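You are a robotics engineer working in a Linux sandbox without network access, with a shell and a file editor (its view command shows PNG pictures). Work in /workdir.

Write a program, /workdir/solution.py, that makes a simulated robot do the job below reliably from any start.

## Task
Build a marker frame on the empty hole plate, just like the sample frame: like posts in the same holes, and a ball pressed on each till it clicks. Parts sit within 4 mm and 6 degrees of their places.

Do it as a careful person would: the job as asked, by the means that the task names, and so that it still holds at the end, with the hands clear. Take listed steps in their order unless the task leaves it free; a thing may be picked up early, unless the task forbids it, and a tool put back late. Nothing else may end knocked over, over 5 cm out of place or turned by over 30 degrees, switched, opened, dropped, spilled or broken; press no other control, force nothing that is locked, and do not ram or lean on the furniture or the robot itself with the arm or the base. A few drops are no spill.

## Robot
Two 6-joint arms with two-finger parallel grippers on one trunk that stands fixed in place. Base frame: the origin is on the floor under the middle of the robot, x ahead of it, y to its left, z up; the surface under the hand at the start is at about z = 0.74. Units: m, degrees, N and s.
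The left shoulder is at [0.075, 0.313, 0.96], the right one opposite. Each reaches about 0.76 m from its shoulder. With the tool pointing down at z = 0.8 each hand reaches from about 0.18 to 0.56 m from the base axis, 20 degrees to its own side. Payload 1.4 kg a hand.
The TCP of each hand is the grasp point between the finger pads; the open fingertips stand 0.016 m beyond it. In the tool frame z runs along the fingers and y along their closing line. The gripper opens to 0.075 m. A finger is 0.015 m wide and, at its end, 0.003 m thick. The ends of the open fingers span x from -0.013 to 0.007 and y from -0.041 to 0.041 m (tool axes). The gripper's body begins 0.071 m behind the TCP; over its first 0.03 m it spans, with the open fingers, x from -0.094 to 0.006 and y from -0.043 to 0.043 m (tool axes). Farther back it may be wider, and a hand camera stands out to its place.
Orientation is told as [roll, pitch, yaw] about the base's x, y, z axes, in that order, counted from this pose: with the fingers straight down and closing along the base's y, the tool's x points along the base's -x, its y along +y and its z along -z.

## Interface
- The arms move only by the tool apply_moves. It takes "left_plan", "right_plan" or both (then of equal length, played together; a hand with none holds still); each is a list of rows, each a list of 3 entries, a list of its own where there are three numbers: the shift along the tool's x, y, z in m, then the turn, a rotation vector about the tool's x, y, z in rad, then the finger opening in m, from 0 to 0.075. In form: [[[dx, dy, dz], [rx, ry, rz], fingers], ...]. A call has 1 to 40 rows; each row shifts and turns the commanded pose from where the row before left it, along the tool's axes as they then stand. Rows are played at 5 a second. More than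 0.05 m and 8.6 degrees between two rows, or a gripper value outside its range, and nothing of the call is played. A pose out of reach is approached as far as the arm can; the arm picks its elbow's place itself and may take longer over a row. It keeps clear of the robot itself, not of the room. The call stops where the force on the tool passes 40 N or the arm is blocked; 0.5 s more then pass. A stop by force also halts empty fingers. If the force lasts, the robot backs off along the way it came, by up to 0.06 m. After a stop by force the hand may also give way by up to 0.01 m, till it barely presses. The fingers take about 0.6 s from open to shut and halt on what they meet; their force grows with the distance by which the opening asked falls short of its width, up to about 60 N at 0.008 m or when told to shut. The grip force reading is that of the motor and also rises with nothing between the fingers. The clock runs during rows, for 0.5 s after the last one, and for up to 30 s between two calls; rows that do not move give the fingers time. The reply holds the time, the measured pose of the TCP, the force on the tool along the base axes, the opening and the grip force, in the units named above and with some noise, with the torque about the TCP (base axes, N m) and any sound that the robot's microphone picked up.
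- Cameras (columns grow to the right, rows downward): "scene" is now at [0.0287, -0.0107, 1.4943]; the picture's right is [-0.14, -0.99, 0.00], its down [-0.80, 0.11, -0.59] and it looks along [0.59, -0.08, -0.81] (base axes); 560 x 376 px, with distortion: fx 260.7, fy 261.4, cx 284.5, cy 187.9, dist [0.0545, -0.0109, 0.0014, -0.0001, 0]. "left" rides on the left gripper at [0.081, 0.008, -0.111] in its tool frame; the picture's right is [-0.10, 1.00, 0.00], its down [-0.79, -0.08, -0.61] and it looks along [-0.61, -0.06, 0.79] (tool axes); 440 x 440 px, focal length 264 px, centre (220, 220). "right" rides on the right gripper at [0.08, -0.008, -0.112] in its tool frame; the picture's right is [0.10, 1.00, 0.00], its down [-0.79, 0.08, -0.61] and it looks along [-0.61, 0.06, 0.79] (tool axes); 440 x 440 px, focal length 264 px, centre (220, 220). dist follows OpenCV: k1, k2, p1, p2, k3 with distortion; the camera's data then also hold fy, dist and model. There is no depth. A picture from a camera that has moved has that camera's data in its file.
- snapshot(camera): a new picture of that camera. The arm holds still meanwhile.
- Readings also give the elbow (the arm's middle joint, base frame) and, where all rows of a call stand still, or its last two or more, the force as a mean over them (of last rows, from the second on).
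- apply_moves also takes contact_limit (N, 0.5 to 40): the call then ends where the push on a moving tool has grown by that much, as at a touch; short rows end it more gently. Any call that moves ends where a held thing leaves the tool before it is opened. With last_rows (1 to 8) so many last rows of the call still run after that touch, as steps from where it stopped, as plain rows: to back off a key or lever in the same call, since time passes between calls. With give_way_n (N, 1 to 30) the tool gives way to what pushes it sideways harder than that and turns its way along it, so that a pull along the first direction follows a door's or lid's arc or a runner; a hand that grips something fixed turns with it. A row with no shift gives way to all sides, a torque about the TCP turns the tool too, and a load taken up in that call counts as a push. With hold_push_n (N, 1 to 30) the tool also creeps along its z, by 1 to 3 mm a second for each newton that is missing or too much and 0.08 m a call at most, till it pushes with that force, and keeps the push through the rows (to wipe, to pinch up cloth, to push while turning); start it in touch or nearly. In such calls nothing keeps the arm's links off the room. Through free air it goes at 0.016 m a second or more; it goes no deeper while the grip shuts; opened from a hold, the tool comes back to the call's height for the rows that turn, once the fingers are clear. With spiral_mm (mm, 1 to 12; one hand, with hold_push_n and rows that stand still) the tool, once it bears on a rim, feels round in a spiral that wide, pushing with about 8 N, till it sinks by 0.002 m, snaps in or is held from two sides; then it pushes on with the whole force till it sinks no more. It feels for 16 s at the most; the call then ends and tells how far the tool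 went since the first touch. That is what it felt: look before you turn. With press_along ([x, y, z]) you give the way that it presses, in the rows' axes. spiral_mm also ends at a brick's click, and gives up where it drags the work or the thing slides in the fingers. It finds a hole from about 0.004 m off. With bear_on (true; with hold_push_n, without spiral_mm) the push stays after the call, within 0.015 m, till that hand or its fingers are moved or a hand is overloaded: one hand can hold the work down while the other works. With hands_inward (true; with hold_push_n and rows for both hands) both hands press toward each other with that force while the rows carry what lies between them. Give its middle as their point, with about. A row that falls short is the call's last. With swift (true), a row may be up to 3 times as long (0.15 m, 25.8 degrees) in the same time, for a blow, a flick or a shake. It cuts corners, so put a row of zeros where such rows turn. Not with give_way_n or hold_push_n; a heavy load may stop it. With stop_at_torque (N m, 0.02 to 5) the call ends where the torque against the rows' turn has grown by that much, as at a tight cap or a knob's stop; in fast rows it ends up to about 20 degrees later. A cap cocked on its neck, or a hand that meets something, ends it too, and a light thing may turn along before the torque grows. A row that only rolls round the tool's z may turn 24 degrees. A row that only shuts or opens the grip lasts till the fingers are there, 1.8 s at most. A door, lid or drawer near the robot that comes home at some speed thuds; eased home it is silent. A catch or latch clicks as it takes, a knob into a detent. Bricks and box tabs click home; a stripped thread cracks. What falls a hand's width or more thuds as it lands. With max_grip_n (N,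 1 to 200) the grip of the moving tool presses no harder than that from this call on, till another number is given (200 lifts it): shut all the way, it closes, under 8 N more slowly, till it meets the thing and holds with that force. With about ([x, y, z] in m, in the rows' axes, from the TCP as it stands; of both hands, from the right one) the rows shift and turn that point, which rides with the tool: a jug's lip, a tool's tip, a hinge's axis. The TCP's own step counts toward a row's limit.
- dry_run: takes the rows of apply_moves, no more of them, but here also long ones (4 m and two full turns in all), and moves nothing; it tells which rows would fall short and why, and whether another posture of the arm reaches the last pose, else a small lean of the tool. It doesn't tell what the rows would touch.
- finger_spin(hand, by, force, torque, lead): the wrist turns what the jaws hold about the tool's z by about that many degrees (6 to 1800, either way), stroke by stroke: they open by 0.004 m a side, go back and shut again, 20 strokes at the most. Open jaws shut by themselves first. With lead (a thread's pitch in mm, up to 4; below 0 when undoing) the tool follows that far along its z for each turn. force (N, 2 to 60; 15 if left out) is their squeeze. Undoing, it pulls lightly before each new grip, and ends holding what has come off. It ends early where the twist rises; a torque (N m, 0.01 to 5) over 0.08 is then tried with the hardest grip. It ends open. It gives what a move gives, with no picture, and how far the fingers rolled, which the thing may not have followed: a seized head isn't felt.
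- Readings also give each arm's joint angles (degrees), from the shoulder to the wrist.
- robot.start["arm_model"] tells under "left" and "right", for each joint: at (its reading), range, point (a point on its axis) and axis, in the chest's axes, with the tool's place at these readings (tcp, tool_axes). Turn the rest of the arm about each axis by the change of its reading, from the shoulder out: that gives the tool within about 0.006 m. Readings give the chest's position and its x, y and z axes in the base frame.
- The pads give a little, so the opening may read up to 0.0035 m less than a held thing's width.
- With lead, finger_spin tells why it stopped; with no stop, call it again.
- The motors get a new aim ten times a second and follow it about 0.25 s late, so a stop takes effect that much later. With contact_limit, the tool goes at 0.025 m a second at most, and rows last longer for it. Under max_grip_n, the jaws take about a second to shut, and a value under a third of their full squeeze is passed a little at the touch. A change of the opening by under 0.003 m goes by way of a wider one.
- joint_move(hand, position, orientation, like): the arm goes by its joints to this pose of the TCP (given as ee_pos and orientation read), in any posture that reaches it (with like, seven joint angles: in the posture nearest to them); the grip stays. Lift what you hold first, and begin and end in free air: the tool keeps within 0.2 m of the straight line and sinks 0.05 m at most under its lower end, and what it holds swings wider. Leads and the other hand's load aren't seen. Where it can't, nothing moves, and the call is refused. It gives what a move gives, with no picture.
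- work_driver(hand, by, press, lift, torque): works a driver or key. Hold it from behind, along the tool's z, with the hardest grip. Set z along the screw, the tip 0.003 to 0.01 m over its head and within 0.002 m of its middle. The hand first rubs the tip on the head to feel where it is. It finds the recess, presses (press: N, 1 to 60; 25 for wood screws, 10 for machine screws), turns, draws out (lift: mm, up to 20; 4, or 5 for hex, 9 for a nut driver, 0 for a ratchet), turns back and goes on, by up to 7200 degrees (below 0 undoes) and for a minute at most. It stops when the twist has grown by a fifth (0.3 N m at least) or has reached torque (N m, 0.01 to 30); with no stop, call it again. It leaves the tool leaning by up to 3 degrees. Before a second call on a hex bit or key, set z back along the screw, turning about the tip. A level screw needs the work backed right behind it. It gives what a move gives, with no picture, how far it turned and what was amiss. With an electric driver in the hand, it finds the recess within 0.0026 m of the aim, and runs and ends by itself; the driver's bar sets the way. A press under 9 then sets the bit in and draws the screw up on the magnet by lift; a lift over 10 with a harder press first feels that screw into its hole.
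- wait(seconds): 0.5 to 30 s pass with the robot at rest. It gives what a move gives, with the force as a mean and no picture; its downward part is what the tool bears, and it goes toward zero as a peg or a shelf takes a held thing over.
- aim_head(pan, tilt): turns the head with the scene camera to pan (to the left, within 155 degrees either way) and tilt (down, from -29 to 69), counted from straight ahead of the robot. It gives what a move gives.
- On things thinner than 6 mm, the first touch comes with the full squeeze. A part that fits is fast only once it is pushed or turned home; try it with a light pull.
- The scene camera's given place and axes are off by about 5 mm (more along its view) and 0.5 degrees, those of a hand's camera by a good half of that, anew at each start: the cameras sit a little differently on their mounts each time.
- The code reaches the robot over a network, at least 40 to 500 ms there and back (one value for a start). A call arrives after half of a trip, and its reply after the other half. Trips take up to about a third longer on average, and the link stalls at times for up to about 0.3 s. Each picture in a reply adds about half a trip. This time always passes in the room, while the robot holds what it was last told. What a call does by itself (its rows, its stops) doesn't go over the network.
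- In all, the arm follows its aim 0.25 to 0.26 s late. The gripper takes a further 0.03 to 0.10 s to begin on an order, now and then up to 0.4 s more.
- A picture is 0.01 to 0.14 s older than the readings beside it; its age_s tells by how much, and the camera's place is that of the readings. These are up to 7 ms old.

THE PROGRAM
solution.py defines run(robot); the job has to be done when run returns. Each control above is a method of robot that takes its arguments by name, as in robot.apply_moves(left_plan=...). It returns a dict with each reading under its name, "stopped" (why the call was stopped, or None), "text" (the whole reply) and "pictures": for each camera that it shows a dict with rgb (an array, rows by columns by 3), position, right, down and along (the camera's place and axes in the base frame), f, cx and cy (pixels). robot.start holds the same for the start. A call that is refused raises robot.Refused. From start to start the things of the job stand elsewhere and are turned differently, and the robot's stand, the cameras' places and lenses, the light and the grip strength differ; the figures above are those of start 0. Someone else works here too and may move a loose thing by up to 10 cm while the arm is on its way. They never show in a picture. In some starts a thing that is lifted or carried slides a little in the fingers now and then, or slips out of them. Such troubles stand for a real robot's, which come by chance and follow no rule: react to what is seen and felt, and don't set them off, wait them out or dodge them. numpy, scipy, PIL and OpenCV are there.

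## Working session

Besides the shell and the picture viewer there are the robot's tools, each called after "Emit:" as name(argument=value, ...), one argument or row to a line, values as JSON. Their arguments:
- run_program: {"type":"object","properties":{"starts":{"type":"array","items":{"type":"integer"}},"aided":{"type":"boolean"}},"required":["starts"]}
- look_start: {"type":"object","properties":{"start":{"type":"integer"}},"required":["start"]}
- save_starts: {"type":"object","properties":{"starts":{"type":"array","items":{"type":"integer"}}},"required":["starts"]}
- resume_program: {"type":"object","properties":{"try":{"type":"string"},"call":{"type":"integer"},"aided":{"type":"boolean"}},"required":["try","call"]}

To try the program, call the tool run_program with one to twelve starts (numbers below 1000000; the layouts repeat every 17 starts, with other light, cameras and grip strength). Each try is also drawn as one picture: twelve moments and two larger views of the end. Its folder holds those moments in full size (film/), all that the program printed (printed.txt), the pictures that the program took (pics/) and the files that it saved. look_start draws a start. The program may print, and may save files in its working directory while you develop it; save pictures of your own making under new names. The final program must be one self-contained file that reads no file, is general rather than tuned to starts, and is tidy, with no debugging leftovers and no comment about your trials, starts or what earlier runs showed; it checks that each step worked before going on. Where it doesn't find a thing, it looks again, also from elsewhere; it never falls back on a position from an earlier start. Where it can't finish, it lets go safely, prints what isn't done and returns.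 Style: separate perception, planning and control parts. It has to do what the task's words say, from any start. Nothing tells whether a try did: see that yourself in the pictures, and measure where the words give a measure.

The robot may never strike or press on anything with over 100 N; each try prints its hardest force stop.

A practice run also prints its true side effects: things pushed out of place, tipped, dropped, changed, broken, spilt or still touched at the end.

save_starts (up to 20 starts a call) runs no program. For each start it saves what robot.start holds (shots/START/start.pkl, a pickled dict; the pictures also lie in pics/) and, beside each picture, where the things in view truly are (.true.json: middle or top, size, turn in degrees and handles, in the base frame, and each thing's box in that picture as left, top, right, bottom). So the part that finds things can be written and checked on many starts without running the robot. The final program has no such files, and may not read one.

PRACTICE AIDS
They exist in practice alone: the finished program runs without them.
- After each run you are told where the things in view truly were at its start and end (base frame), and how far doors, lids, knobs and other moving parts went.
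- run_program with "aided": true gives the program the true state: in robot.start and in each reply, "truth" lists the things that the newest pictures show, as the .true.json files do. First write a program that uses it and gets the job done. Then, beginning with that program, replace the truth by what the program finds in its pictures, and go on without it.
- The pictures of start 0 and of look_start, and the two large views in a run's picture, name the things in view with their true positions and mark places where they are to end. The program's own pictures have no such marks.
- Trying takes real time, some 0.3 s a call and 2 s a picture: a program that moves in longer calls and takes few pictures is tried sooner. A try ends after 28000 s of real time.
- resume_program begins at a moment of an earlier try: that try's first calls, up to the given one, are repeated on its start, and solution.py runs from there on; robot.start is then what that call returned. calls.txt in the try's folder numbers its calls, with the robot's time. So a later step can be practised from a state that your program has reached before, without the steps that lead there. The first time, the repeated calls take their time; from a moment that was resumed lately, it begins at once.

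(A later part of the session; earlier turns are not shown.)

View /workdir/runs/049_start3406/film.png

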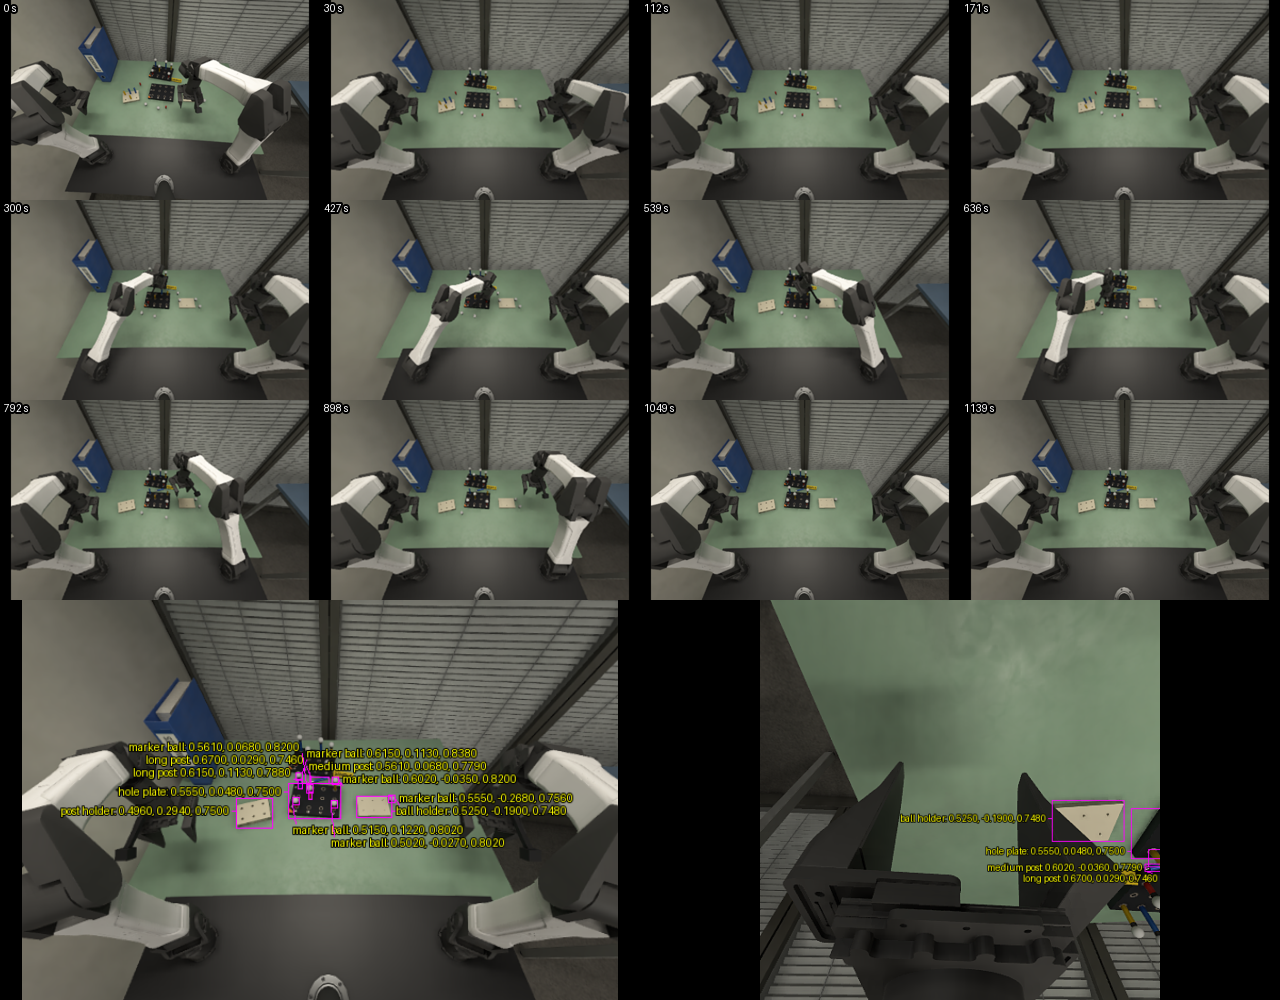

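```bash
cd /workdir && cat runs/049_start3406/printed.txt; ls runs/049_start3406/film; grep -v "apply_moves$" runs/049_start3406/calls.txt | cut -c1-160 | awk '{printf "%s | ", $0} END{print ""}' | cut -c1-9000; ls src dev | head -120; wc -l src/*
```

```text
the long post at C3 does not show
Not done: long post at C3, ball at C3.
00_0s.png
01_30s.png
02_112s.png
03_171s.png
04_300s.png
05_427s.png
06_539s.png
07_636s.png
08_792s.png
09_898s.png
10_1049s.png
11_1139s.png
1 0.8 s joint_move | 3 4.4 s joint_move | 4 5.2 s joint_move | 6 10.7 s joint_move | 7 11.9 s aim_head | 8 12.1 s snapshot | 9 12.6 s snapshot | 10 13.1 s snapshot | 12 18.6 s snapshot | 14 21.1 s snapshot | 16 23.8 s snapshot | 18 28.0 s joint_move | 20 30.5 s snapshot | 22 33.0 s snapshot | 24 36.7 s joint_move | 25 36.9 s snapshot | 27 46.4 s snapshot | 29 51.2 s snapshot | 31 55.1 s snapshot | 33 59.9 s snapshot | 34 61.0 s joint_move | 36 65.4 s snapshot | 38 69.2 s snapshot | 40 76.3 s joint_move | 41 76.5 s snapshot | 43 86.3 s snapshot | 45 90.8 s snapshot | 47 94.1 s snapshot | 49 98.5 s snapshot | 51 101.7 s snapshot | 53 104.9 s snapshot | 55 112.8 s joint_move | 56 113.0 s snapshot | 57 117.1 s snapshot | 59 126.9 s snapshot | 61 130.0 s snapshot | 63 131.6 s snapshot | 67 143.1 s snapshot | 69 145.2 s snapshot | 73 149.4 s snapshot | 75 151.1 s snapshot | 77 153.7 s snapshot | 81 158.2 s snapshot | 87 172.3 s joint_move | 88 172.5 s snapshot | 90 181.9 s snapshot | 92 185.1 s snapshot | 96 194.7 s snapshot | 98 196.9 s snapshot | 103 202.4 s snapshot | 105 204.0 s snapshot | 107 206.6 s snapshot | 111 211.2 s snapshot | 117 224.2 s joint_move | 118 224.4 s snapshot | 120 235.0 s snapshot | 122 238.1 s snapshot | 126 245.5 s snapshot | 128 247.7 s snapshot | 131 250.6 s snapshot | 133 253.2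 s snapshot | 137 257.6 s snapshot | 143 269.8 s joint_move | 144 270.0 s snapshot | 146 278.7 s snapshot | 148 281.7 s snapshot | 150 283.3 s snapshot | 154 293.9 s snapshot | 156 295.9 s snapshot | 161 301.4 s snapshot | 164 305.1 s snapshot | 169 310.5 s snapshot | 173 315.7 s snapshot | 175 318.6 s snapshot | 177 320.4 s snapshot | 180 324.2 s snapshot | 182 326.3 s snapshot | 184 327.9 s snapshot | 186 330.6 s snapshot | 188 332.4 s snapshot | 192 337.7 s snapshot | 194 340.9 s joint_move | 196 342.2 s snapshot | 202 355.8 s joint_move | 203 356.0 s snapshot | 205 364.3 s snapshot | 207 367.4 s snapshot | 211 375.0 s snapshot | 213 377.2 s snapshot | 216 380.1 s snapshot | 218 381.8 s snapshot | 220 384.4 s snapshot | 224 389.2 s snapshot | 230 402.3 s joint_move | 231 402.5 s snapshot | 233 411.9 s snapshot | 235 415.0 s snapshot | 237 416.5 s snapshot | 241 426.9 s snapshot | 243 429.2 s snapshot | 246 432.1 s snapshot | 248 434.7 s snapshot | 252 439.1 s snapshot | 258 452.5 s joint_move | 259 452.7 s snapshot | 261 463.8 s snapshot | 263 466.9 s snapshot | 267 474.8 s snapshot | 271 486.2 s joint_move | 272 486.4 s snapshot | 274 496.4 s snapshot | 280 510.9 s joint_move | 281 511.1 s snapshot | 283 520.4 s snapshot | 285 525.6 s snapshot | 287 532.2 s joint_move | 289 538.8 s snapshot | 291 543.3 s snapshot | 293 551.5 s joint_move | 294 551.6 s snapshot | 296 556.9 s snapshot | 298 560.4 s snapshot | 300 564.5 s snapshot | 302 568.2 s snapshot | 304 572.9 s snapshot | 306 579.3 s joint_move | 308 581.6 s snapshot | 310 585.2 s snapshot | 312 588.9 s snapshot | 314 592.6 s snapshot | 316 597.5 s snapshot | 318 602.9 s joint_move | 319 603.1 s snapshot | 321 613.5 s snapshot | 323 616.6 s snapshot | 327 624.4 s snapshot | 329 626.8 s snapshot | 331 628.5 s snapshot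 | 333 631.2 s snapshot | 341 646.5 s joint_move | 342 646.6 s snapshot | 344 652.1 s snapshot | 346 655.7 s snapshot | 348 659.5 s snapshot | 350 663.2 s snapshot | 352 667.9 s snapshot | 354 674.6 s joint_move | 356 676.8 s snapshot | 358 680.4 s snapshot | 360 684.1 s snapshot | 362 688.0 s snapshot | 364 693.5 s snapshot | 366 699.0 s joint_move | 367 699.2 s snapshot | 369 710.0 s snapshot | 371 713.1 s snapshot | 373 715.2 s snapshot | 377 722.3 s snapshot | 379 724.6 s snapshot | 384 730.3 s snapshot | 386 732.1 s snapshot | 388 734.8 s snapshot | 396 750.9 s joint_move | 397 751.0 s snapshot | 399 756.6 s snapshot | 401 760.2 s snapshot | 403 764.0 s snapshot | 405 767.7 s snapshot | 407 772.3 s snapshot | 409 778.5 s joint_move | 411 780.8 s snapshot | 413 784.3 s snapshot | 415 788.0 s snapshot | 417 791.8 s snapshot | 419 796.8 s snapshot | 421 802.2 s joint_move | 422 802.3 s snapshot | 424 812.2 s snapshot | 426 815.4 s snapshot | 428 817.0 s snapshot | 432 825.6 s snapshot | 434 827.9 s snapshot | 436 829.6 s snapshot | 440 833.9 s snapshot | 442 835.6 s snapshot | 444 838.4 s snapshot | 451 852.8 s joint_move | 452 853.0 s snapshot | 454 858.0 s snapshot | 456 861.5 s snapshot | 458 865.3 s snapshot | 460 869.0 s snapshot | 462 873.4 s snapshot | 464 879.6 s joint_move | 466 881.8 s snapshot | 468 885.5 s snapshot | 470 889.2 s snapshot | 472 893.0 s snapshot | 474 898.0 s snapshot | 476 903.4 s joint_move | 477 903.6 s snapshot | 479 912.0 s snapshot | 481 915.2 s snapshot | 483 916.8 s snapshot | 485 918.4 s snapshot | 489 927.6 s snapshot | 491 929.8 s snapshot | 494 932.8 s snapshot | 496 935.5 s snapshot | 503 950.5 s joint_move | 504 950.6 s snapshot | 506 955.7 s snapshot | 508 959.2 s snapshot | 510 963.0 s snapshot | 512 966.7 s snapshot | 514 971.3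 s snapshot | 516 977.9 s joint_move | 518 980.1 s snapshot | 520 983.7 s snapshot | 522 987.4 s snapshot | 524 991.3 s snapshot | 526 996.4 s snapshot | 528 1001.7 s joint_move | 529 1001.9 s snapshot | 531 1010.0 s snapshot | 533 1013.1 s snapshot | 535 1014.7 s snapshot | 539 1023.5 s snapshot | 541 1025.8 s snapshot | 543 1027.6 s snapshot | 545 1030.3 s snapshot | 548 1035.2 s joint_move | 554 1048.6 s joint_move | 555 1048.8 s snapshot | 557 1054.0 s snapshot | 559 1057.5 s snapshot | 561 1061.3 s snapshot | 563 1064.9 s snapshot | 565 1069.4 s snapshot | 567 1075.5 s joint_move | 569 1077.7 s snapshot | 571 1081.2 s snapshot | 573 1084.9 s snapshot | 575 1088.9 s snapshot | 577 1093.8 s snapshot | 579 1099.2 s joint_move | 580 1099.4 s snapshot | 582 1108.7 s snapshot | 584 1113.6 s snapshot | 586 1120.2 s joint_move | 588 1126.7 s snapshot | 590 1131.3 s snapshot | 592 1139.3 s joint_move | 
dev:
__pycache__
aims.py
ball4.pkl
build.sh
cal.pkl
cal_extract.py
cal_fit.py
cal_fit2.py
chk043.py
chk047.py
col.py
dbg.py
e1.py
e2.py
e3.py
e4.py
e5.py
e50.py
e51.py
e52.py
e6.py
ed.py
ev_013_start0.pkl
ev_013_start8.pkl
exp1.py
exp2.py
exp3.py
fallback_024.py
fallback_027.py
fallback_028.py
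fallback_030.py
fallback_038.py
final.py
final_041.py
final_043.py
final_047.py
final_solution.py
fitfk.py
gaps.py
harvest.py
heads.pkl
jumps.py
kin.py
main.py
mk_heads.py
mont.py
n.sh
near.py
path_gap.py
pics.py
plate_tr.py
pnp0.py
r1.py
r10.py
r11.py
r12.py
r13.py
r14.py
r15.py
r16.py
r17.py
r18.py
r19.py
r2.py
r20.py
r3.py
r30.py
r4.py
r5.py
r6.py
r7.py
r8.py
r9.py
reach.py
replay.py
resume_stub.sh
rings0.py
routes.py
rp.py
sheet.py
shot.py
src_v1
src_v10
src_v2
src_v3
src_v4
src_v5
src_v6
src_v7
src_v8
src_v9
stats.py
stiff.py
stub_main.py
stub_pull.py
t_14.py
t_all.py
t_ball.py
t_ball2.py
t_ball3.py
t_ball4.py
t_ball5.py
t_ball6.py
t_bias.py
t_cal.py
t_chi.py
t_choice.py
t_col.py
t_creep.py
t_creep2.py
t_dips.py
t_dry.py
t_dry2.py
t_f40.py
t_flip.py
t_flip2.py
t_flip3.py
t_heads.py
t_hem.py
   256 src/p0_head.py
   148 src/p1_kin.py
   854 src/p2_see.py
   354 src/p3_plan.py
   203 src/p3b_choice.py
   243 src/p4_ctrl.py
   687 src/p5_job.py
  2745 total
```

```bash
cd /workdir && ls runs/049_start3406/pics | grep png | awk -F_ '$1>=143 && $1<=205' | tr '\n' ' '; echo; ls runs/049_start3406/pics | grep png | head -70 | tr '\n' ' '; echo; cat dev/mont.py; cat dev/build.sh; cat dev/replay.py | head -80; cat dev/resume_stub.sh; cat dev/stub_main.py
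```

```text
143_scene.png 145_left.png 148_left.png 152_left.png 154_left.png 157_left.png 160_left.png 164_left.png 172_scene.png 174_left.png 176_left.png 178_left.png 183_left.png 185_left.png 191_left.png 194_left.png 199_left.png 203_left.png 
000_left.png 000_right.png 000_scene.png 010_scene.png 011_scene.png 012_scene.png 015_left.png 017_left.png 020_left.png 025_right.png 027_right.png 031_scene.png 034_left.png 036_left.png 039_left.png 042_left.png 046_left.png 048_left.png 052_scene.png 055_right.png 057_right.png 060_right.png 062_right.png 065_right.png 067_right.png 071_scene.png 072_scene.png 075_left.png 077_left.png 079_left.png 085_left.png 087_left.png 091_left.png 094_left.png 096_left.png 100_left.png 109_scene.png 112_left.png 114_left.png 119_left.png 121_left.png 126_left.png 128_left.png 131_left.png 135_left.png 143_scene.png 145_left.png 148_left.png 152_left.png 154_left.png 157_left.png 160_left.png 164_left.png 172_scene.png 174_left.png 176_left.png 178_left.png 183_left.png 185_left.png 191_left.png 194_left.png 199_left.png 203_left.png 206_left.png 208_left.png 211_left.png 213_left.png 215_left.png 217_left.png 219_left.png 
import sys,pickle,cv2,numpy as np,glob
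def mont(files,out,cols=3,sc=1.0,flip=True,crop=None):
    ims=[]
    for f in files:
        im=cv2.imread(f)
        if crop:im=im[crop[1]:crop[3],crop[0]:crop[2]]
        if flip and 'scene' not in f: im=im[::-1,::-1]
        im=cv2.resize(im,None,fx=sc,fy=sc,interpolation=cv2.INTER_CUBIC)
        cv2.putText(im,f.split('/')[-1][:-4],(3,14),0,0.5,(0,255,255),1);ims.append(im)
    H=max(i.shape[0] for i in ims);W=max(i.shape[1] for i in ims)
    ims=[cv2.copyMakeBorder(i,0,H-i.shape[0],0,W-i.shape[1],0) for i in ims]
    while len(ims)%cols:ims.append(ims[0]*0)
    cv2.imwrite(out,np.vstack([np.hstack(ims[i:i+cols]) for i in range(0,len(ims),cols)]))
if __name__=='__main__':
    run=glob.glob(f'/workdir/runs/{sys.argv[1]}*')[0]
    fs=[glob.glob(f'{run}/pics/{int(n):03d}_*.png')[0] for n in sys.argv[2].split(',')]
    crop=[int(x) for x in sys.argv[5].split(',')] if len(sys.argv)>5 else None
    mont(fs,'/workdir/dev/v/m.png',int(sys.argv[3]),float(sys.argv[4]),crop=crop)
#!/bin/bash
cd /workdir; export LC_ALL=C; cat src/p*.py dev/dbg.py > dev/main.py
import sys,time;sys.path.insert(0,'/workdir/dev')
from rp import *
R=main.REC[0]=wrap.Rec(None,rundir(sys.argv[1]))
try: main.run(R)
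except wrap.End as e: print(e)
#!/bin/bash
sed "s#wrap.Rec(robot)#wrap.Rec(robot,'/workdir/runs/$1',$2)#" /workdir/dev/stub_main.py > /workdir/solution.py
import sys,shutil,importlib.util; sys.path.insert(0,'/workdir/dev')
import wrap
def run(robot):
    shutil.copy('/workdir/dev/main.py','main_used.py')
    import main
    R=main.REC[0]=wrap.Rec(robot); main.OUT[0]=open('notes.txt','w')
    try: main.run(R)
    finally: R.save()
```

```bash
cd /workdir && sed -n 1,400p src/p5_job.py
```

```text
# =============================================================================
# The job: keeping track of the table
# =============================================================================

HEAD_AIMS = ((0, 55), (15, 60), (-15, 60), (0, 45))


def same_place(first, second, shift, swing):
    return (norm(first.pos - second.pos) < shift
            and norm(turn_vector(first.rot @ second.rot.T)) < swing)


def same_part(first, second, shift):
    return first.kind is second.kind and norm((first.middle - second.middle)[:2]) < shift


class Scout:
    """Looks with the head and the hands, and keeps the layout up to date."""

    def __init__(self, robot):
        self.robot = robot
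        self.calibration = Calibration()
        self.arms = {side: Arm(robot, name, self.calibration) for name, side in SIDES.items()}
        self.head_shift = np.zeros(3)
        self.layout, self.prepared = None, False
        self.studied = []    # loose parts as a hand's camera has seen them
        self.ghosts = []     # what the head takes for parts, though a hand's camera saw none

    def update(self, **changes):
        self.layout = replace(self.layout, **changes)

    def park(self, arm):
        arm.travel(park_pose(arm.side), [TABLE, ROBOT_BODY] if self.layout is None else self.layout.blocks())
        arm.anchor()

    def head_view(self):
        picture = self.robot.snapshot(camera="scene")["pictures"]["scene"]
        return View(picture, camera_pose(picture).shifted(self.head_shift), table_colour(picture["rgb"]))

    def read_task(self):
        """Find the empty plate and the sample, and read the sample until two looks agree."""
        earlier = []
        for pan, tilt in HEAD_AIMS:
            self.robot.aim_head(pan=pan, tilt=tilt)
            for _ in range(2):
                view = self.head_view()
                plates = sorted(((plate, read_pattern(view, plate)) for plate in find_plates(view)),
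                                key=lambda found: len(found[1]))
                if len(plates) < 2 or not plates[1][1]:
                    continue
                (plate, _), (model, pattern) = plates
                if pattern in earlier:
                    slots = tuple(Slot(kind, hole, post) for hole, post in pattern.items() for kind in (post, BALL))
                    self.layout = Layout(Block(*find_table(view)), plate, model, slots)
                    self.calibration.place_plate(plate)
                    return
                earlier.append(pattern)
        raise Setback("the plate and the sample frame were not both found")

    def survey(self):
        """Take stock with the head camera.  Returns the plate as it shows there, or None."""
        view = self.head_view()
        found, seen = find_plates(view), [None, None]
        gaps = np.array([[norm(new.pos - old.pos) for new in found] for old in self.layout.plates])
        for old, new in zip(*linear_sum_assignment(gaps)):
            if gaps[old, new] < 0.15:
                seen[old] = found[new]
        plate, model = (new or old for new, old in zip(seen, self.layout.plates))
        holders = find_holders(view)
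        holders += [old for old in self.layout.holders if all(norm(old.pos - new.pos) > 0.1 for new in holders)]
        self.update(plate=plate, sample=model, holders=tuple(holders[:2]), clutter=tuple(find_bulky_things(view)))
        self.note_loose(self.studied + [part for part in self.loose_parts(view)
                                        if not any(same_part(part, ghost, 6 * MM) for ghost in self.ghosts)])
        note(None, "survey", len(found), *self.layout.loose)  # dbg
        self.update(plate=self.calibration.plate)
        return seen[0]

    def follow_plate(self):
        """Survey, and start afresh from there if the plate has been moved.  Returns whether it has."""
        seen = self.survey()
        if seen is None or same_place(seen, self.layout.plate, 7 * MM, 4 * DEG):
            return False
        note(None, "PLATE MOVED", (seen.pos - self.layout.plate.pos) / MM, (seen.yaw - self.layout.plate.yaw) / DEG)  # dbg
        self.calibration.place_plate(seen, 5 * MM)
        self.update(plate=self.calibration.plate)
        return True

    def loose_parts(self, view):
        layout = self.layout
        parts = find_loose_parts(view, layout.support, layout.mounted(), layout.plates, layout.clutter)
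        return [part for part in parts if layout.on_table(part)]

    def note_loose(self, parts):
        """Keep these as the loose parts; of two at one place, the first."""
        kept = []
        for part in parts:
            if not any(same_part(part, other, 16 * MM) for other in kept):
                kept.append(part)
        self.update(loose=tuple(kept))

    def replace_part(self, old, new):
        """Forget a loose part, or learn of one, or both."""
        self.studied = [part for part in (new, *self.studied) if part is not None and part is not old]
        self.note_loose(self.studied + [part for part in self.layout.loose if part is not old])

    def find_camera(self, arm):
        """Find how the hand's camera sits on its mount, from where it sees the fingertips."""
        shifts = []
        for yaw in (0, -20, -35, 15, -50):
            pose = Pose(tool_rotation(0.0, arm.side * yaw * DEG), np.array([0.3, 0.38 * arm.side, 0.9]))
            arm.travel(pose, self.layout.blocks(), FULL_OPENING)
            arm.look()
            arm.table = table_colour(arm.picture["rgb"])
            shift = camera_shift(arm.view())
            note(arm, "shift", None if shift is None else shift / MM)  # dbg
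            if shift is not None:
                if any(norm(shift - other) < 1 * MM for other in shifts):
                    shifts = [shift]
                    break
                shifts.append(shift)
        if shifts:
            arm.camera = arm.given_camera.shifted(np.median(shifts, axis=0))

    def spot_plate(self, arm, least_rings, rough=False):
        """Look for the plate with a hand's camera.  A rough look is one of an arm that is hardly calibrated."""
        view, expected = arm.look(), self.layout.plate
        reach = (20 * MM + 0.15 * norm(view.eye - expected.pos)) if rough else 15 * MM
        sight = None if rough else track_plate(view, expected, least_rings)
        return sight or locate_plate(view, expected, max(least_rings, 4), reach)

    def sight_plate(self, arm, least_rings, learn=True):
        """Look at the plate and learn from it.  Returns it as this arm now sees it, or None."""
        sight = self.spot_plate(arm, least_rings)
        if sight is None:
            return None
        tool = arm.pose
        if learn:
            self.calibration.learn(arm.side, arm.q, tool, sight, movable=True)
            self.update(plate=self.calibration.plate)
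        return arm.pose @ tool.inverse() @ sight.pose

    def tour(self, arm, count):
        """Take the arm through postures from which it sees the plate, stopping at each."""
        for q in viewing_postures(arm.model, self.layout.plate, self.layout.blocks(), count):
            arm.travel(arm.model.pose(q), self.layout.blocks())
            yield
        self.park(arm)

    def calibrate(self, arm):
        """Learn the arm's errors from the plate; returns whether enough sights agreed.

        While they are few, one that disagrees casts doubt on them all.
        """
        calibration, sights = self.calibration, 0
        before = calibration.state.copy(), calibration.covariance.copy()
        for _ in self.tour(arm, 6):
            sight = self.spot_plate(arm, 6, rough=sights < 3)
            if sight is None:
                continue
            if calibration.learn(arm.side, arm.q, arm.pose, sight, movable=False):
                sights += 1
            elif sights < 3:
                note(arm, "DISAGREES")  # dbg
                calibration.believe(*before)
                sights = 0
            self.update(plate=calibration.plate)
        return sights >= 4

    def calibrate_all(self):
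        """Calibrate the arms and the head from scratch, on a plate that stays in its place meanwhile."""
        self.head_shift, self.studied, self.ghosts = np.zeros(3), [], []
        after = self.survey() or self.layout.plate
        for _ in range(3):
            before, ready = after, []
            self.calibration.reset()
            self.calibration.place_plate(before)
            self.update(plate=before)
            for arm in [*self.arms.values()] * 2:
                if arm not in ready and same_place(before, after, 5 * MM, 3 * DEG):
                    ready += [arm] * self.calibrate(arm)
                    after = self.survey() or before
            if (ready and same_place(before, after, 5 * MM, 3 * DEG)
                    and same_place(self.layout.plate, after, 30 * MM, 4 * DEG)):
                self.head_shift = self.layout.plate.pos - after.pos
                note(None, "head shift", self.head_shift / MM)  # dbg
                return
        raise Setback("the hands have had no steady sight of the plate")

    def prepare(self):
        """Read the task, unless it is begun already, and calibrate."""
        for arm in self.arms.values():
            self.park(arm)
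        if self.layout is None or not self.layout.filled:
            self.read_task()
            self.survey()
        for arm in self.arms.values():
            self.find_camera(arm)
            self.park(arm)
        self.calibrate_all()
        self.prepared = True

    def search(self):
        """Look for loose parts all over the table with the hands' cameras."""
        note(None, "SEARCH")  # dbg
        found = []
        for arm in self.arms.values():
            for pose in search_poses(arm.side):
                if in_range(arm.model.joints(pose)):
                    arm.travel(pose, self.layout.blocks(), FULL_OPENING)
                    found += self.loose_parts(arm.look())
            self.park(arm)
        found.sort(key=lambda part: not part.upright)
        self.note_loose(found + self.studied)
        self.studied, self.ghosts = list(self.layout.loose), []
        self.follow_plate()

    def inspect(self):
        """Look at the frame from several sides, and note which parts are in their places.

        A ball that is there but has not clicked counts as a loose one.
        """
        covers_seen = []
        for arm in self.arms.values():
            for _ in self.tour(arm, 2):
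                plate = self.sight_plate(arm, 3)
                if plate is not None:
                    covers_seen.append([colour_cover(arm.view(), slot.on(plate)) for slot in self.layout.slots])
        for slot, shares in zip(self.layout.slots, np.transpose(covers_seen)):
            shares, part = shares[~np.isnan(shares)], slot.on(self.layout.plate)
            note(None, "inspect", str(slot), shares)  # dbg
            if len(shares) and shares.max() < 0.3:
                self.update(filled=self.layout.filled - {slot})
            elif len(shares) and np.percentile(shares, 25) > 0.55 and slot not in self.layout.filled:
                if slot.kind is BALL:
                    self.replace_part(None, replace(part, origin=part.at(4 * MM)))
                else:
                    self.fill(slot)

    def fill(self, slot):
        self.update(filled=self.layout.filled | {slot})
        for part in self.layout.loose:
            if same_part(part, slot.on(self.layout.plate), 10 * MM):
                self.replace_part(part, None)


# =============================================================================
# The job: handling one part
# =============================================================================

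PAD = np.array([0, 0, 8]) * MM
# How high the pads may be over their place before they shut, and how far each joint may leave them off it.
UPRIGHT_HEIGHTS, LYING_HEIGHTS = (-2.5 * MM, 3 * MM), (-1 * MM, 2 * MM)
GRIP_TOLERANCE = np.array([0, 0, 0, 2, 1.1, 0]) * MM
# A camera judges distance least well, so a part that does not enter is aimed nearer or farther.
AIMS_BEYOND = np.array([0, 0, -1.8, 1.6, -3.2, 3.0]) * MM


class Fitter:
    """Takes parts, and mounts them or puts them down, with one arm."""

    def __init__(self, arm, scout):
        self.arm, self.scout = arm, scout

    @property
    def layout(self):
        return self.scout.layout

    def study(self, move):
        """Look at the part from above the planned grip; returns the view and the part as it shows."""
        arm, layout = self.arm, self.layout
        arm.travel(move.stance.tool.shifted(LOOK_LIFT * UP), layout.blocks(), pick_opening(move.stance.grip) + 6 * MM)
        view = arm.look()
        found = study_part(view, move.part, layout.support, layout.mounted(), layout.plates)
        if found is None or norm(found.middle - move.part.middle) > 12 * MM:
            self.scout.ghosts.append(move.part)
        if found is None or not layout.on_table(found):
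            self.scout.replace_part(move.part, None)
            raise Setback(f"the {move.part.kind.name} is not where it was")
        self.scout.replace_part(move.part, found)
        return view, found

    def pick(self, move):
        """Take the part.  Returns False if it turns out to lie otherwise than was planned for."""
        arm, grip, kind = self.arm, move.stance.grip, move.part.kind
        far_view, found = self.study(move)
        if angle_between(found.axis, move.part.axis) > 20 * DEG or norm(found.middle - move.part.middle) > 12 * MM:
            return False

        goal = shifted_to(move.stance, found)
        arm.go_straight(goal.shifted(1 * MM * UP), pick_opening(grip))
        self.scout.replace_part(found, None)
        for _ in range(4):
            view = arm.look()
            part, agreement = measure_resting(view, found)
            note(arm, "at", agreement, part, (pinpoint(far_view.eye, found.origin, view.eye, part.origin) - part.origin) / MM)  # dbg
            if agreement < 0.35:
                raise Setback(f"the {kind.name} has moved")
            part = replace(part, origin=pinpoint(far_view.eye, found.origin, view.eye, part.origin))
            place = goal.place(PAD) + part.middle - found.middle
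            if arm.steer(PAD, place, UPRIGHT_HEIGHTS if found.upright else LYING_HEIGHTS, GRIP_TOLERANCE):
                break
        if kind is BALL:
            ball = settle_ball(view, part, found.votes, self.layout.support, self.layout.plates)
            if ball.upright != found.upright:
                self.scout.replace_part(None, ball)
                arm.rise(45 * MM)
                return False
            part = replace(part, axis=ball.axis)
        self.grasp(part)
        arm.errand = move.slot
        arm.rise(22 * MM, 6 * MM)
        return True

    def grasp(self, part):
        """Shut the fingers.  That squares a post, and brings a part to the middle between them."""
        arm, kind = self.arm, part.kind
        held = part.moved(arm.pose.inverse())
        note(arm, "gripping", held.origin / MM, held.axis)  # dbg
        held = Part(kind, held.origin * [1, 0, 1], unit(held.axis * [1, not part.upright and kind is BALL, 1]))
        arm.rest(0.0)
        note(arm, "gripped")  # dbg
        if not arm.holds(held):
            raise Setback(f"the fingers missed the {kind.name}")
        spare = arm.width + PAD_GIVE - 2 * kind.radius
        if spare > 2.5 * MM:
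            held = replace(held, origin=held.origin + [0, np.sign(held.axis[Y]) * spare / 2, 0])
        arm.held = held

    def measure_held(self, tip_height=None):
        """Refit the held part in the last picture, to its tip's height if that is known; returns whether it showed."""
        arm = self.arm
        view, guess = arm.view(), arm.held.moved(arm.pose)
        if not arm.holds(arm.held):
            raise Setback(f"the {guess.kind.name} has slipped out")
        part = refit_held(view, guess)
        if part is None:
            return False
        tip = tip_in_sight(view, guess.tip, part.tip)
        if tip_height is not None:
            tip = view.toward_height(tip, tip_height, 0.22)
        note(arm, "held", (tip - guess.tip) @ arm.pose.rot / MM, "size cue z", (part.tip - tip)[Z] / MM, "view", angle_between(tip - view.eye, -UP) / DEG)  # dbg
        arm.held = replace(guess, origin=guess.origin + tip - guess.tip).moved(arm.pose.inverse())
        return True

    def held_in_sight(self, slot):
        """Whether no part of the frames stands between the camera and the held part."""
        arm = self.arm
        line = arm.pose.place(np.linspace(arm.held.middle, arm.camera.pos, 40))
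        return all(Block.around(part).gaps(line).min() > 3 * MM for part in self.layout.mounted(slot.base))

    def sight_slot(self, slot, lowered=False):
        """Look at the slot and the held part; returns the part as it would sit there."""
        plate = self.scout.sight_plate(self.arm, 2, learn=not lowered)
        if not self.measure_held() and not lowered and self.held_in_sight(slot):
            raise Setback(f"the {slot.kind.name} has slipped")
        if slot.kind is BALL:
            post = find_post(self.arm.view(), slot.base.on(plate or self.layout.plate), (0.3 if plate else 2) * MM)
            if post is not None:
                return Part(BALL, post.at(slot.post.body + BALL.below))
            if plate is not None and not lowered:
                self.scout.update(filled=self.layout.filled - {slot.base})
                raise Setback(f"the {slot.base} does not show")
        if plate is None and not lowered:
            raise Setback("the plate is not where it was")
        return slot.on(plate or self.layout.plate)

    def offset(self, slot):
        """Look where the lowered part is, counted from its home."""
        home = self.sight_slot(slot, lowered=True).tip
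        note(self.arm, "gap", (self.arm.pose.place(self.arm.held.tip) - home) / MM)  # dbg
        return self.arm.pose.place(self.arm.held.tip) - home

    def learn_length(self, slot, offset):
        """The part has landed on the rim, and that shows how far it truly sticks out of the fingers."""
        miss = slot.kind.stroke - offset[Z]
        note_truth(self.arm, slot)  # dbg
        if abs(miss) < 8 * MM:
            self.measure_held(self.arm.pose.place(self.arm.held.tip)[Z] + miss)

    def line_up(self, slot, beyond):
        """Bring the held part's tip over the hole or stud, or so far beyond; returns where it has to enter."""
        arm, stroke = self.arm, slot.kind.stroke
        target = self.sight_slot(slot)
        arm.go_straight(nearest_pose(arm.held, target, arm.pose).shifted((stroke + 8 * MM) * UP), step=6 * MM)
        for _ in range(8):
            mouth = self.sight_slot(slot).tip + stroke * UP
            mouth = mouth + beyond * unit((mouth - arm.pose.place(arm.camera.pos)) * [1, 1, 0])
            if arm.steer(arm.held.tip, mouth, (3 * MM, 13 * MM), 0.8 * MM, may_land=slot.kind is BALL):
                break
        note_truth(arm, slot)  # dbg
        return mouth

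    def enter(self, slot, beyond):
        """Line the held part up and lower it; returns whether it has gone in."""
        arm, kind = self.arm, slot.kind
        entered = kind.stroke - (1.7 * MM if kind is BALL else 3.5 * MM)
        mouth = self.line_up(slot, beyond)
        tip = arm.held.tip
        arm.dip(tip, arm.course(tip, mouth)[1][SHOULDER_JOINT] + 13 * MM, to_touch=True)
        note(arm, "dipped", (arm.pose.place(tip) - mouth) / MM)  # dbg
```

```bash
cd /workdir && sed -n 400,690p src/p5_job.py
```

```text
        note(arm, "dipped", (arm.pose.place(tip) - mouth) / MM)  # dbg
        offset = self.offset(slot)
        if offset[Z] >= entered:
            arm.push(tip, -5 * UP)
            note(arm, "pushed", 5, (arm.pose.place(tip) - mouth) / MM)  # dbg
            offset = self.offset(slot)
        if arm.clicked:
            return True
        if offset[Z] >= entered:
            self.learn_length(slot, offset)
            return False
        aside = min(norm(offset[:2]), norm((arm.pose.place(tip) - mouth)[:2]))
        if aside > 5 * MM or (kind is BALL and offset[Z] < -1.5 * MM):
            raise Setback(f"the {slot} has gone past its place")
        return True

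    def click_home(self, slot):
        """Push a ball that is on its stud, harder and harder, till it clicks."""
        arm = self.arm
        start = arm.pose.place(arm.held.tip)
        for force in (9, 14, 18, 22, 26):
            if arm.clicked or norm(arm.pose.place(arm.held.tip) - start) > (8 + 0.5 * force) * MM:
                break
            arm.push(arm.held.tip, -force * UP)
            note(arm, "pushed", force, (arm.pose.place(arm.held.tip) - start) / MM)  # dbg
        return arm.clicked

    def press_home(self, slot):
        """Push an entered post down to its shoulder."""
        arm, home = self.arm, slot.on(self.layout.plate).tip
        arm.go_straight(arm.pose.shifted((home - arm.pose.place(arm.held.tip)) * UP), step=4 * MM, learn=False)
        for force in (4, 9):
            arm.push(arm.held.tip, -force * UP)
            note(arm, "pushed", force, (arm.pose.place(arm.held.tip) - home) / MM)  # dbg
            arm.rest()
            offset = self.offset(slot)
            if offset[Z] < 2.5 * MM:
                return True
        self.learn_length(slot, offset)
        return False

    def reach(self, move):
        """The stance at the move's slot."""
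        stance = mount_stance(self.arm.model, move.stance.grip, move.slot, self.layout)
        if stance.cost >= IMPOSSIBLE:
            raise Setback(f"the {move.slot} is out of reach with this grip")
        return stance

    def mount(self, move):
        """Put the held part in its slot, and keep hold of it."""
        arm, slot = self.arm, move.slot
        arm.clicked = False
        goal = nearest_pose(arm.held, slot.on(self.layout.plate), self.reach(move).tool)
        arm.travel(goal.shifted((slot.kind.stroke + 24 * MM) * UP), self.layout.blocks())
        finish = self.click_home if slot.kind is BALL else self.press_home
        for beyond in AIMS_BEYOND:
            entered = self.enter(slot, beyond)
            if entered and finish(slot):
                note_truth(arm, slot)  # dbg
                arm.rest()
                return
            arm.rest()
            arm.rise(slot.kind.stroke + 8 * MM if entered else 12 * MM, 6 * MM)
        raise Setback(f"the {slot} does not go on")

    def take_hold(self, move):
        """Grip the post again that this move has mounted."""
        arm = self.arm
        stance = self.reach(move)
        arm.travel(stance.tool.shifted(40 * MM * UP), self.layout.blocks(), pick_opening(stance.grip))
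        plate = self.scout.sight_plate(arm, 3)
        if plate is None:
            raise Setback("the plate is not where it was")
        if find_post(arm.view(), move.slot.on(plate), 1 * MM) is None:
            raise Setback(f"the {move.slot} does not show")
        goal = shifted_to(stance, move.slot.on(plate))
        arm.go_straight(goal.shifted(1 * MM * UP))
        arm.steer(PAD, goal.place(PAD), UPRIGHT_HEIGHTS, GRIP_TOLERANCE)
        self.grasp(move.slot.on(plate))

    def pull(self, slot, shift):
        """Shift the plate by the mounted post in the fingers, see that the post is home again, and let go."""
        arm, scout = self.arm, self.scout
        scout.update(filled=self.layout.filled - {slot})
        arm.drag(arm.held.tip, shift)
        scout.calibration.place_plate(self.layout.plate.shifted(shift), 5 * MM, 5 * DEG)
        scout.update(plate=scout.calibration.plate)
        if not arm.holds(arm.held) or not self.press_home(slot):
            raise Setback(f"the {slot} has not stayed in place")
        note_truth(arm, slot)  # dbg
        scout.fill(slot)
        self.let_go()

    def set_down(self):
        """Put the held part on a free spot of the table, from which it can go to a slot."""
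        arm = self.arm
        stance = choose_spot(self.scout.calibration.models, arm.side, arm.held, self.layout, arm.errand)
        if stance is None:
            raise Setback(f"there is no spot for the {arm.held.kind.name}")
        part = arm.held.moved(stance.tool)
        note(arm, "SET DOWN", part, stance.cost)  # dbg
        arm.travel(stance.tool.shifted(20 * MM * UP), self.layout.blocks())
        arm.look()
        self.measure_held()
        for depth in np.arange(4, 20, 5) * MM:
            goal = nearest_pose(arm.held, part, arm.pose).shifted(-depth * UP)
            arm.go_straight(goal, step=3 * MM, learn=False)
            note(arm, "down", (arm.pose.place(arm.held.origin) - part.origin) / MM)  # dbg
            if (arm.pose.pos - goal.pos)[Z] > 2 * MM:
                break
        self.scout.replace_part(None, part)

    def put_away(self):
        """Set down what is held, if anything is, and let go of it in any case."""
        if self.arm.held is not None:
            try:
                self.set_down()
            finally:
                self.let_go()

    def let_go(self):
        arm = self.arm
        arm.rest()
        arm.rest(arm.opening or min(arm.width + 22 * MM, FULL_OPENING))
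        arm.held = None
        arm.rise(45 * MM)

    def back_off(self):
        """Get clear after a setback, keeping the part if the fingers still have it."""
        arm = self.arm
        if arm.held is not None and arm.holds(arm.held):
            arm.rest()
            arm.rise(40 * MM)
        elif norm(arm.pose.pos - park_pose(arm.side).pos) > 30 * MM:
            self.let_go()
        else:
            arm.held = None


# =============================================================================
# The job: the whole frame
# =============================================================================

MOST_MOVES = 50
MOST_CLEARINGS = 5
MOST_TROUBLES = 6    # in a row, before the arms are calibrated anew
DOUBTFUL_COST = 65


class Job:
    def __init__(self, robot):
        self.scout = Scout(robot)
        self.failures = (Setback, robot.Refused, ValueError)    # the last if a fit breaks down
        self.troubles = []
        self.forgiven = 0        # how many of the troubles came before the last part went on
        self.searched = False    # the hands have searched the table since the last part went on
        self.doubtful = False    # a pull or a failed step may have changed the frame
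        self.pulled = False      # the plate has been pulled nearer
        self.clearings = 0       # moves that were only to make room

    def next_move(self):
        """Room is made first; then go the posts, then the balls.  Where no part is found, the hands search."""
        models = self.scout.calibration.models
        if self.clearings < MOST_CLEARINGS:
            move = choose_clearing(models, self.scout.layout, self.troubles)
            if move is not None:
                self.clearings += 1
                return move, None
        for stage in (POSTS, [BALL]):
            while True:
                layout = self.scout.layout
                slots = [slot for slot in layout.missing
                         if slot.kind in stage and (slot.kind is not BALL or slot.base in layout.filled)]
                if not slots:
                    break
                pull = choose_pull(layout) if stage is POSTS and not self.pulled else None
                handles = [slot for slot in slots if pull is not None and pulls_straight(layout, slot, pull)]
                move = choose_move(models, layout, layout.loose, handles or slots, self.troubles)
                if move is not None and (move.cost < DOUBTFUL_COST or self.searched):
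                    return move, pull if handles else None
                if self.searched:
                    break
                self.searched = True
                self.scout.search()
        return None, None

    def deliver(self, fitter, move):
        """Mount the held part, a second time if the plate was moved; returns whether it is on."""
        arm = fitter.arm
        for _ in range(2):
            try:
                fitter.mount(move)
                return True
            except self.failures as setback:
                if arm.clicked and move.part.kind is BALL:
                    return True
                print(setback)
                fitter.back_off()
                self.scout.park(arm)
                if arm.held is None or not self.scout.follow_plate():
                    break
        self.troubles.append(Trouble(move.slot.on(fitter.layout.plate).origin, arm.side, move.stance.grip))
        self.doubtful = True
        return False

    def pull_plate(self, fitter, move, shift):
        """Pull the plate nearer by the post just mounted.  Fingers and joints give way, so it may take more pulls."""
        scout, way = self.scout, unit(shift)
        goal, left = scout.layout.plate.pos + shift, norm(shift)
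        self.pulled = self.doubtful = True
        for earlier in range(3):
            if earlier:
                fitter.take_hold(move)
            fitter.pull(move.slot, left * way)
            scout.park(fitter.arm)
            scout.follow_plate()
            left = (goal - scout.layout.plate.pos) @ way
            note(None, "PULLED", left / MM)  # dbg
            if not 13 * MM < left < LONGEST_PULL + 3 * MM:
                return

    def carry_out(self, move, pull):
        scout = self.scout
        fitter = Fitter(scout.arms[move.side], scout)
        taken = False
        try:
            taken = fitter.pick(move)
        finally:
            if not taken:
                self.troubles.append(Trouble(move.part.origin, move.side, move.stance.grip))
        if taken and move.direct and self.deliver(fitter, move):
            scout.fill(move.slot)
            self.searched, self.forgiven = False, len(self.troubles)
            if pull is None:
                fitter.let_go()
            else:
                self.pull_plate(fitter, move, pull)
        fitter.put_away()
        scout.park(fitter.arm)

    def free_hands(self):
        """Put down whatever is held, and take both hands away from the table."""
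        for arm in self.scout.arms.values():
            fitter = Fitter(arm, self.scout)
            for step in (fitter.back_off, fitter.put_away, partial(self.scout.park, arm)):
                try:
                    step()
                except self.failures as setback:
                    print(setback)

    def step(self):
        """Do what is next; returns whether there was anything to do."""
        scout = self.scout
        if len(self.troubles) >= self.forgiven + MOST_TROUBLES:
            self.troubles, self.forgiven = [], 0
            scout.prepared = self.searched = False
        if not scout.prepared:
            scout.prepare()
        scout.follow_plate()
        move, pull = (None, None) if self.doubtful else self.next_move()
        if move is not None:
            note(None, "MOVE", move.side, move.part, str(move.slot), tilt_of(move.stance.grip) / DEG, move.cost, move.direct, pull)  # dbg
            self.carry_out(move, pull)
            return True
        filled, doubtful, self.doubtful = scout.layout.filled, self.doubtful, False
        scout.inspect()
        return doubtful or scout.layout.filled != filled

    def work(self):
        for _ in range(MOST_MOVES):
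            try:
                if not self.step():
                    return
            except self.failures as setback:
                print(setback)
                self.free_hands()


def run(robot):
    job = Job(robot)
    job.work()
    layout = job.scout.layout
    if layout is None:
        print("Not done: the whole frame.")
    elif layout.missing:
        print("Not done: " + ", ".join(map(str, layout.missing)) + ".")
    else:
        print("The frame is complete.")
```

```bash
cd /workdir && L=$(ls runs/049_start3406/pics | grep png | awk -F_ '$1>=172 && $1<=250 && $2!="scene.png" {print $1+0}' | tr '\n' ',' | sed 's/,$//'); echo $L; ls runs/049_start3406/pics | grep scene.png | tr '\n' ' '; python3 dev/mont.py 049_start3406 $L 5 0.8
```

```text
174,176,178,183,185,191,194,199,203,206,208,211,213,215,217,219,224,228,238,240,245,247,250
000_scene.png 010_scene.png 011_scene.png 012_scene.png 031_scene.png 052_scene.png 071_scene.png 072_scene.png 109_scene.png 143_scene.png 172_scene.png 236_scene.png 266_scene.png 296_scene.png 310_scene.png 319_scene.png 333_scene.png 359_scene.png 383_scene.png 409_scene.png 440_scene.png 466_scene.png 497_scene.png 523_scene.png 550_scene.png 576_scene.png 602_scene.png 627_scene.png 
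```

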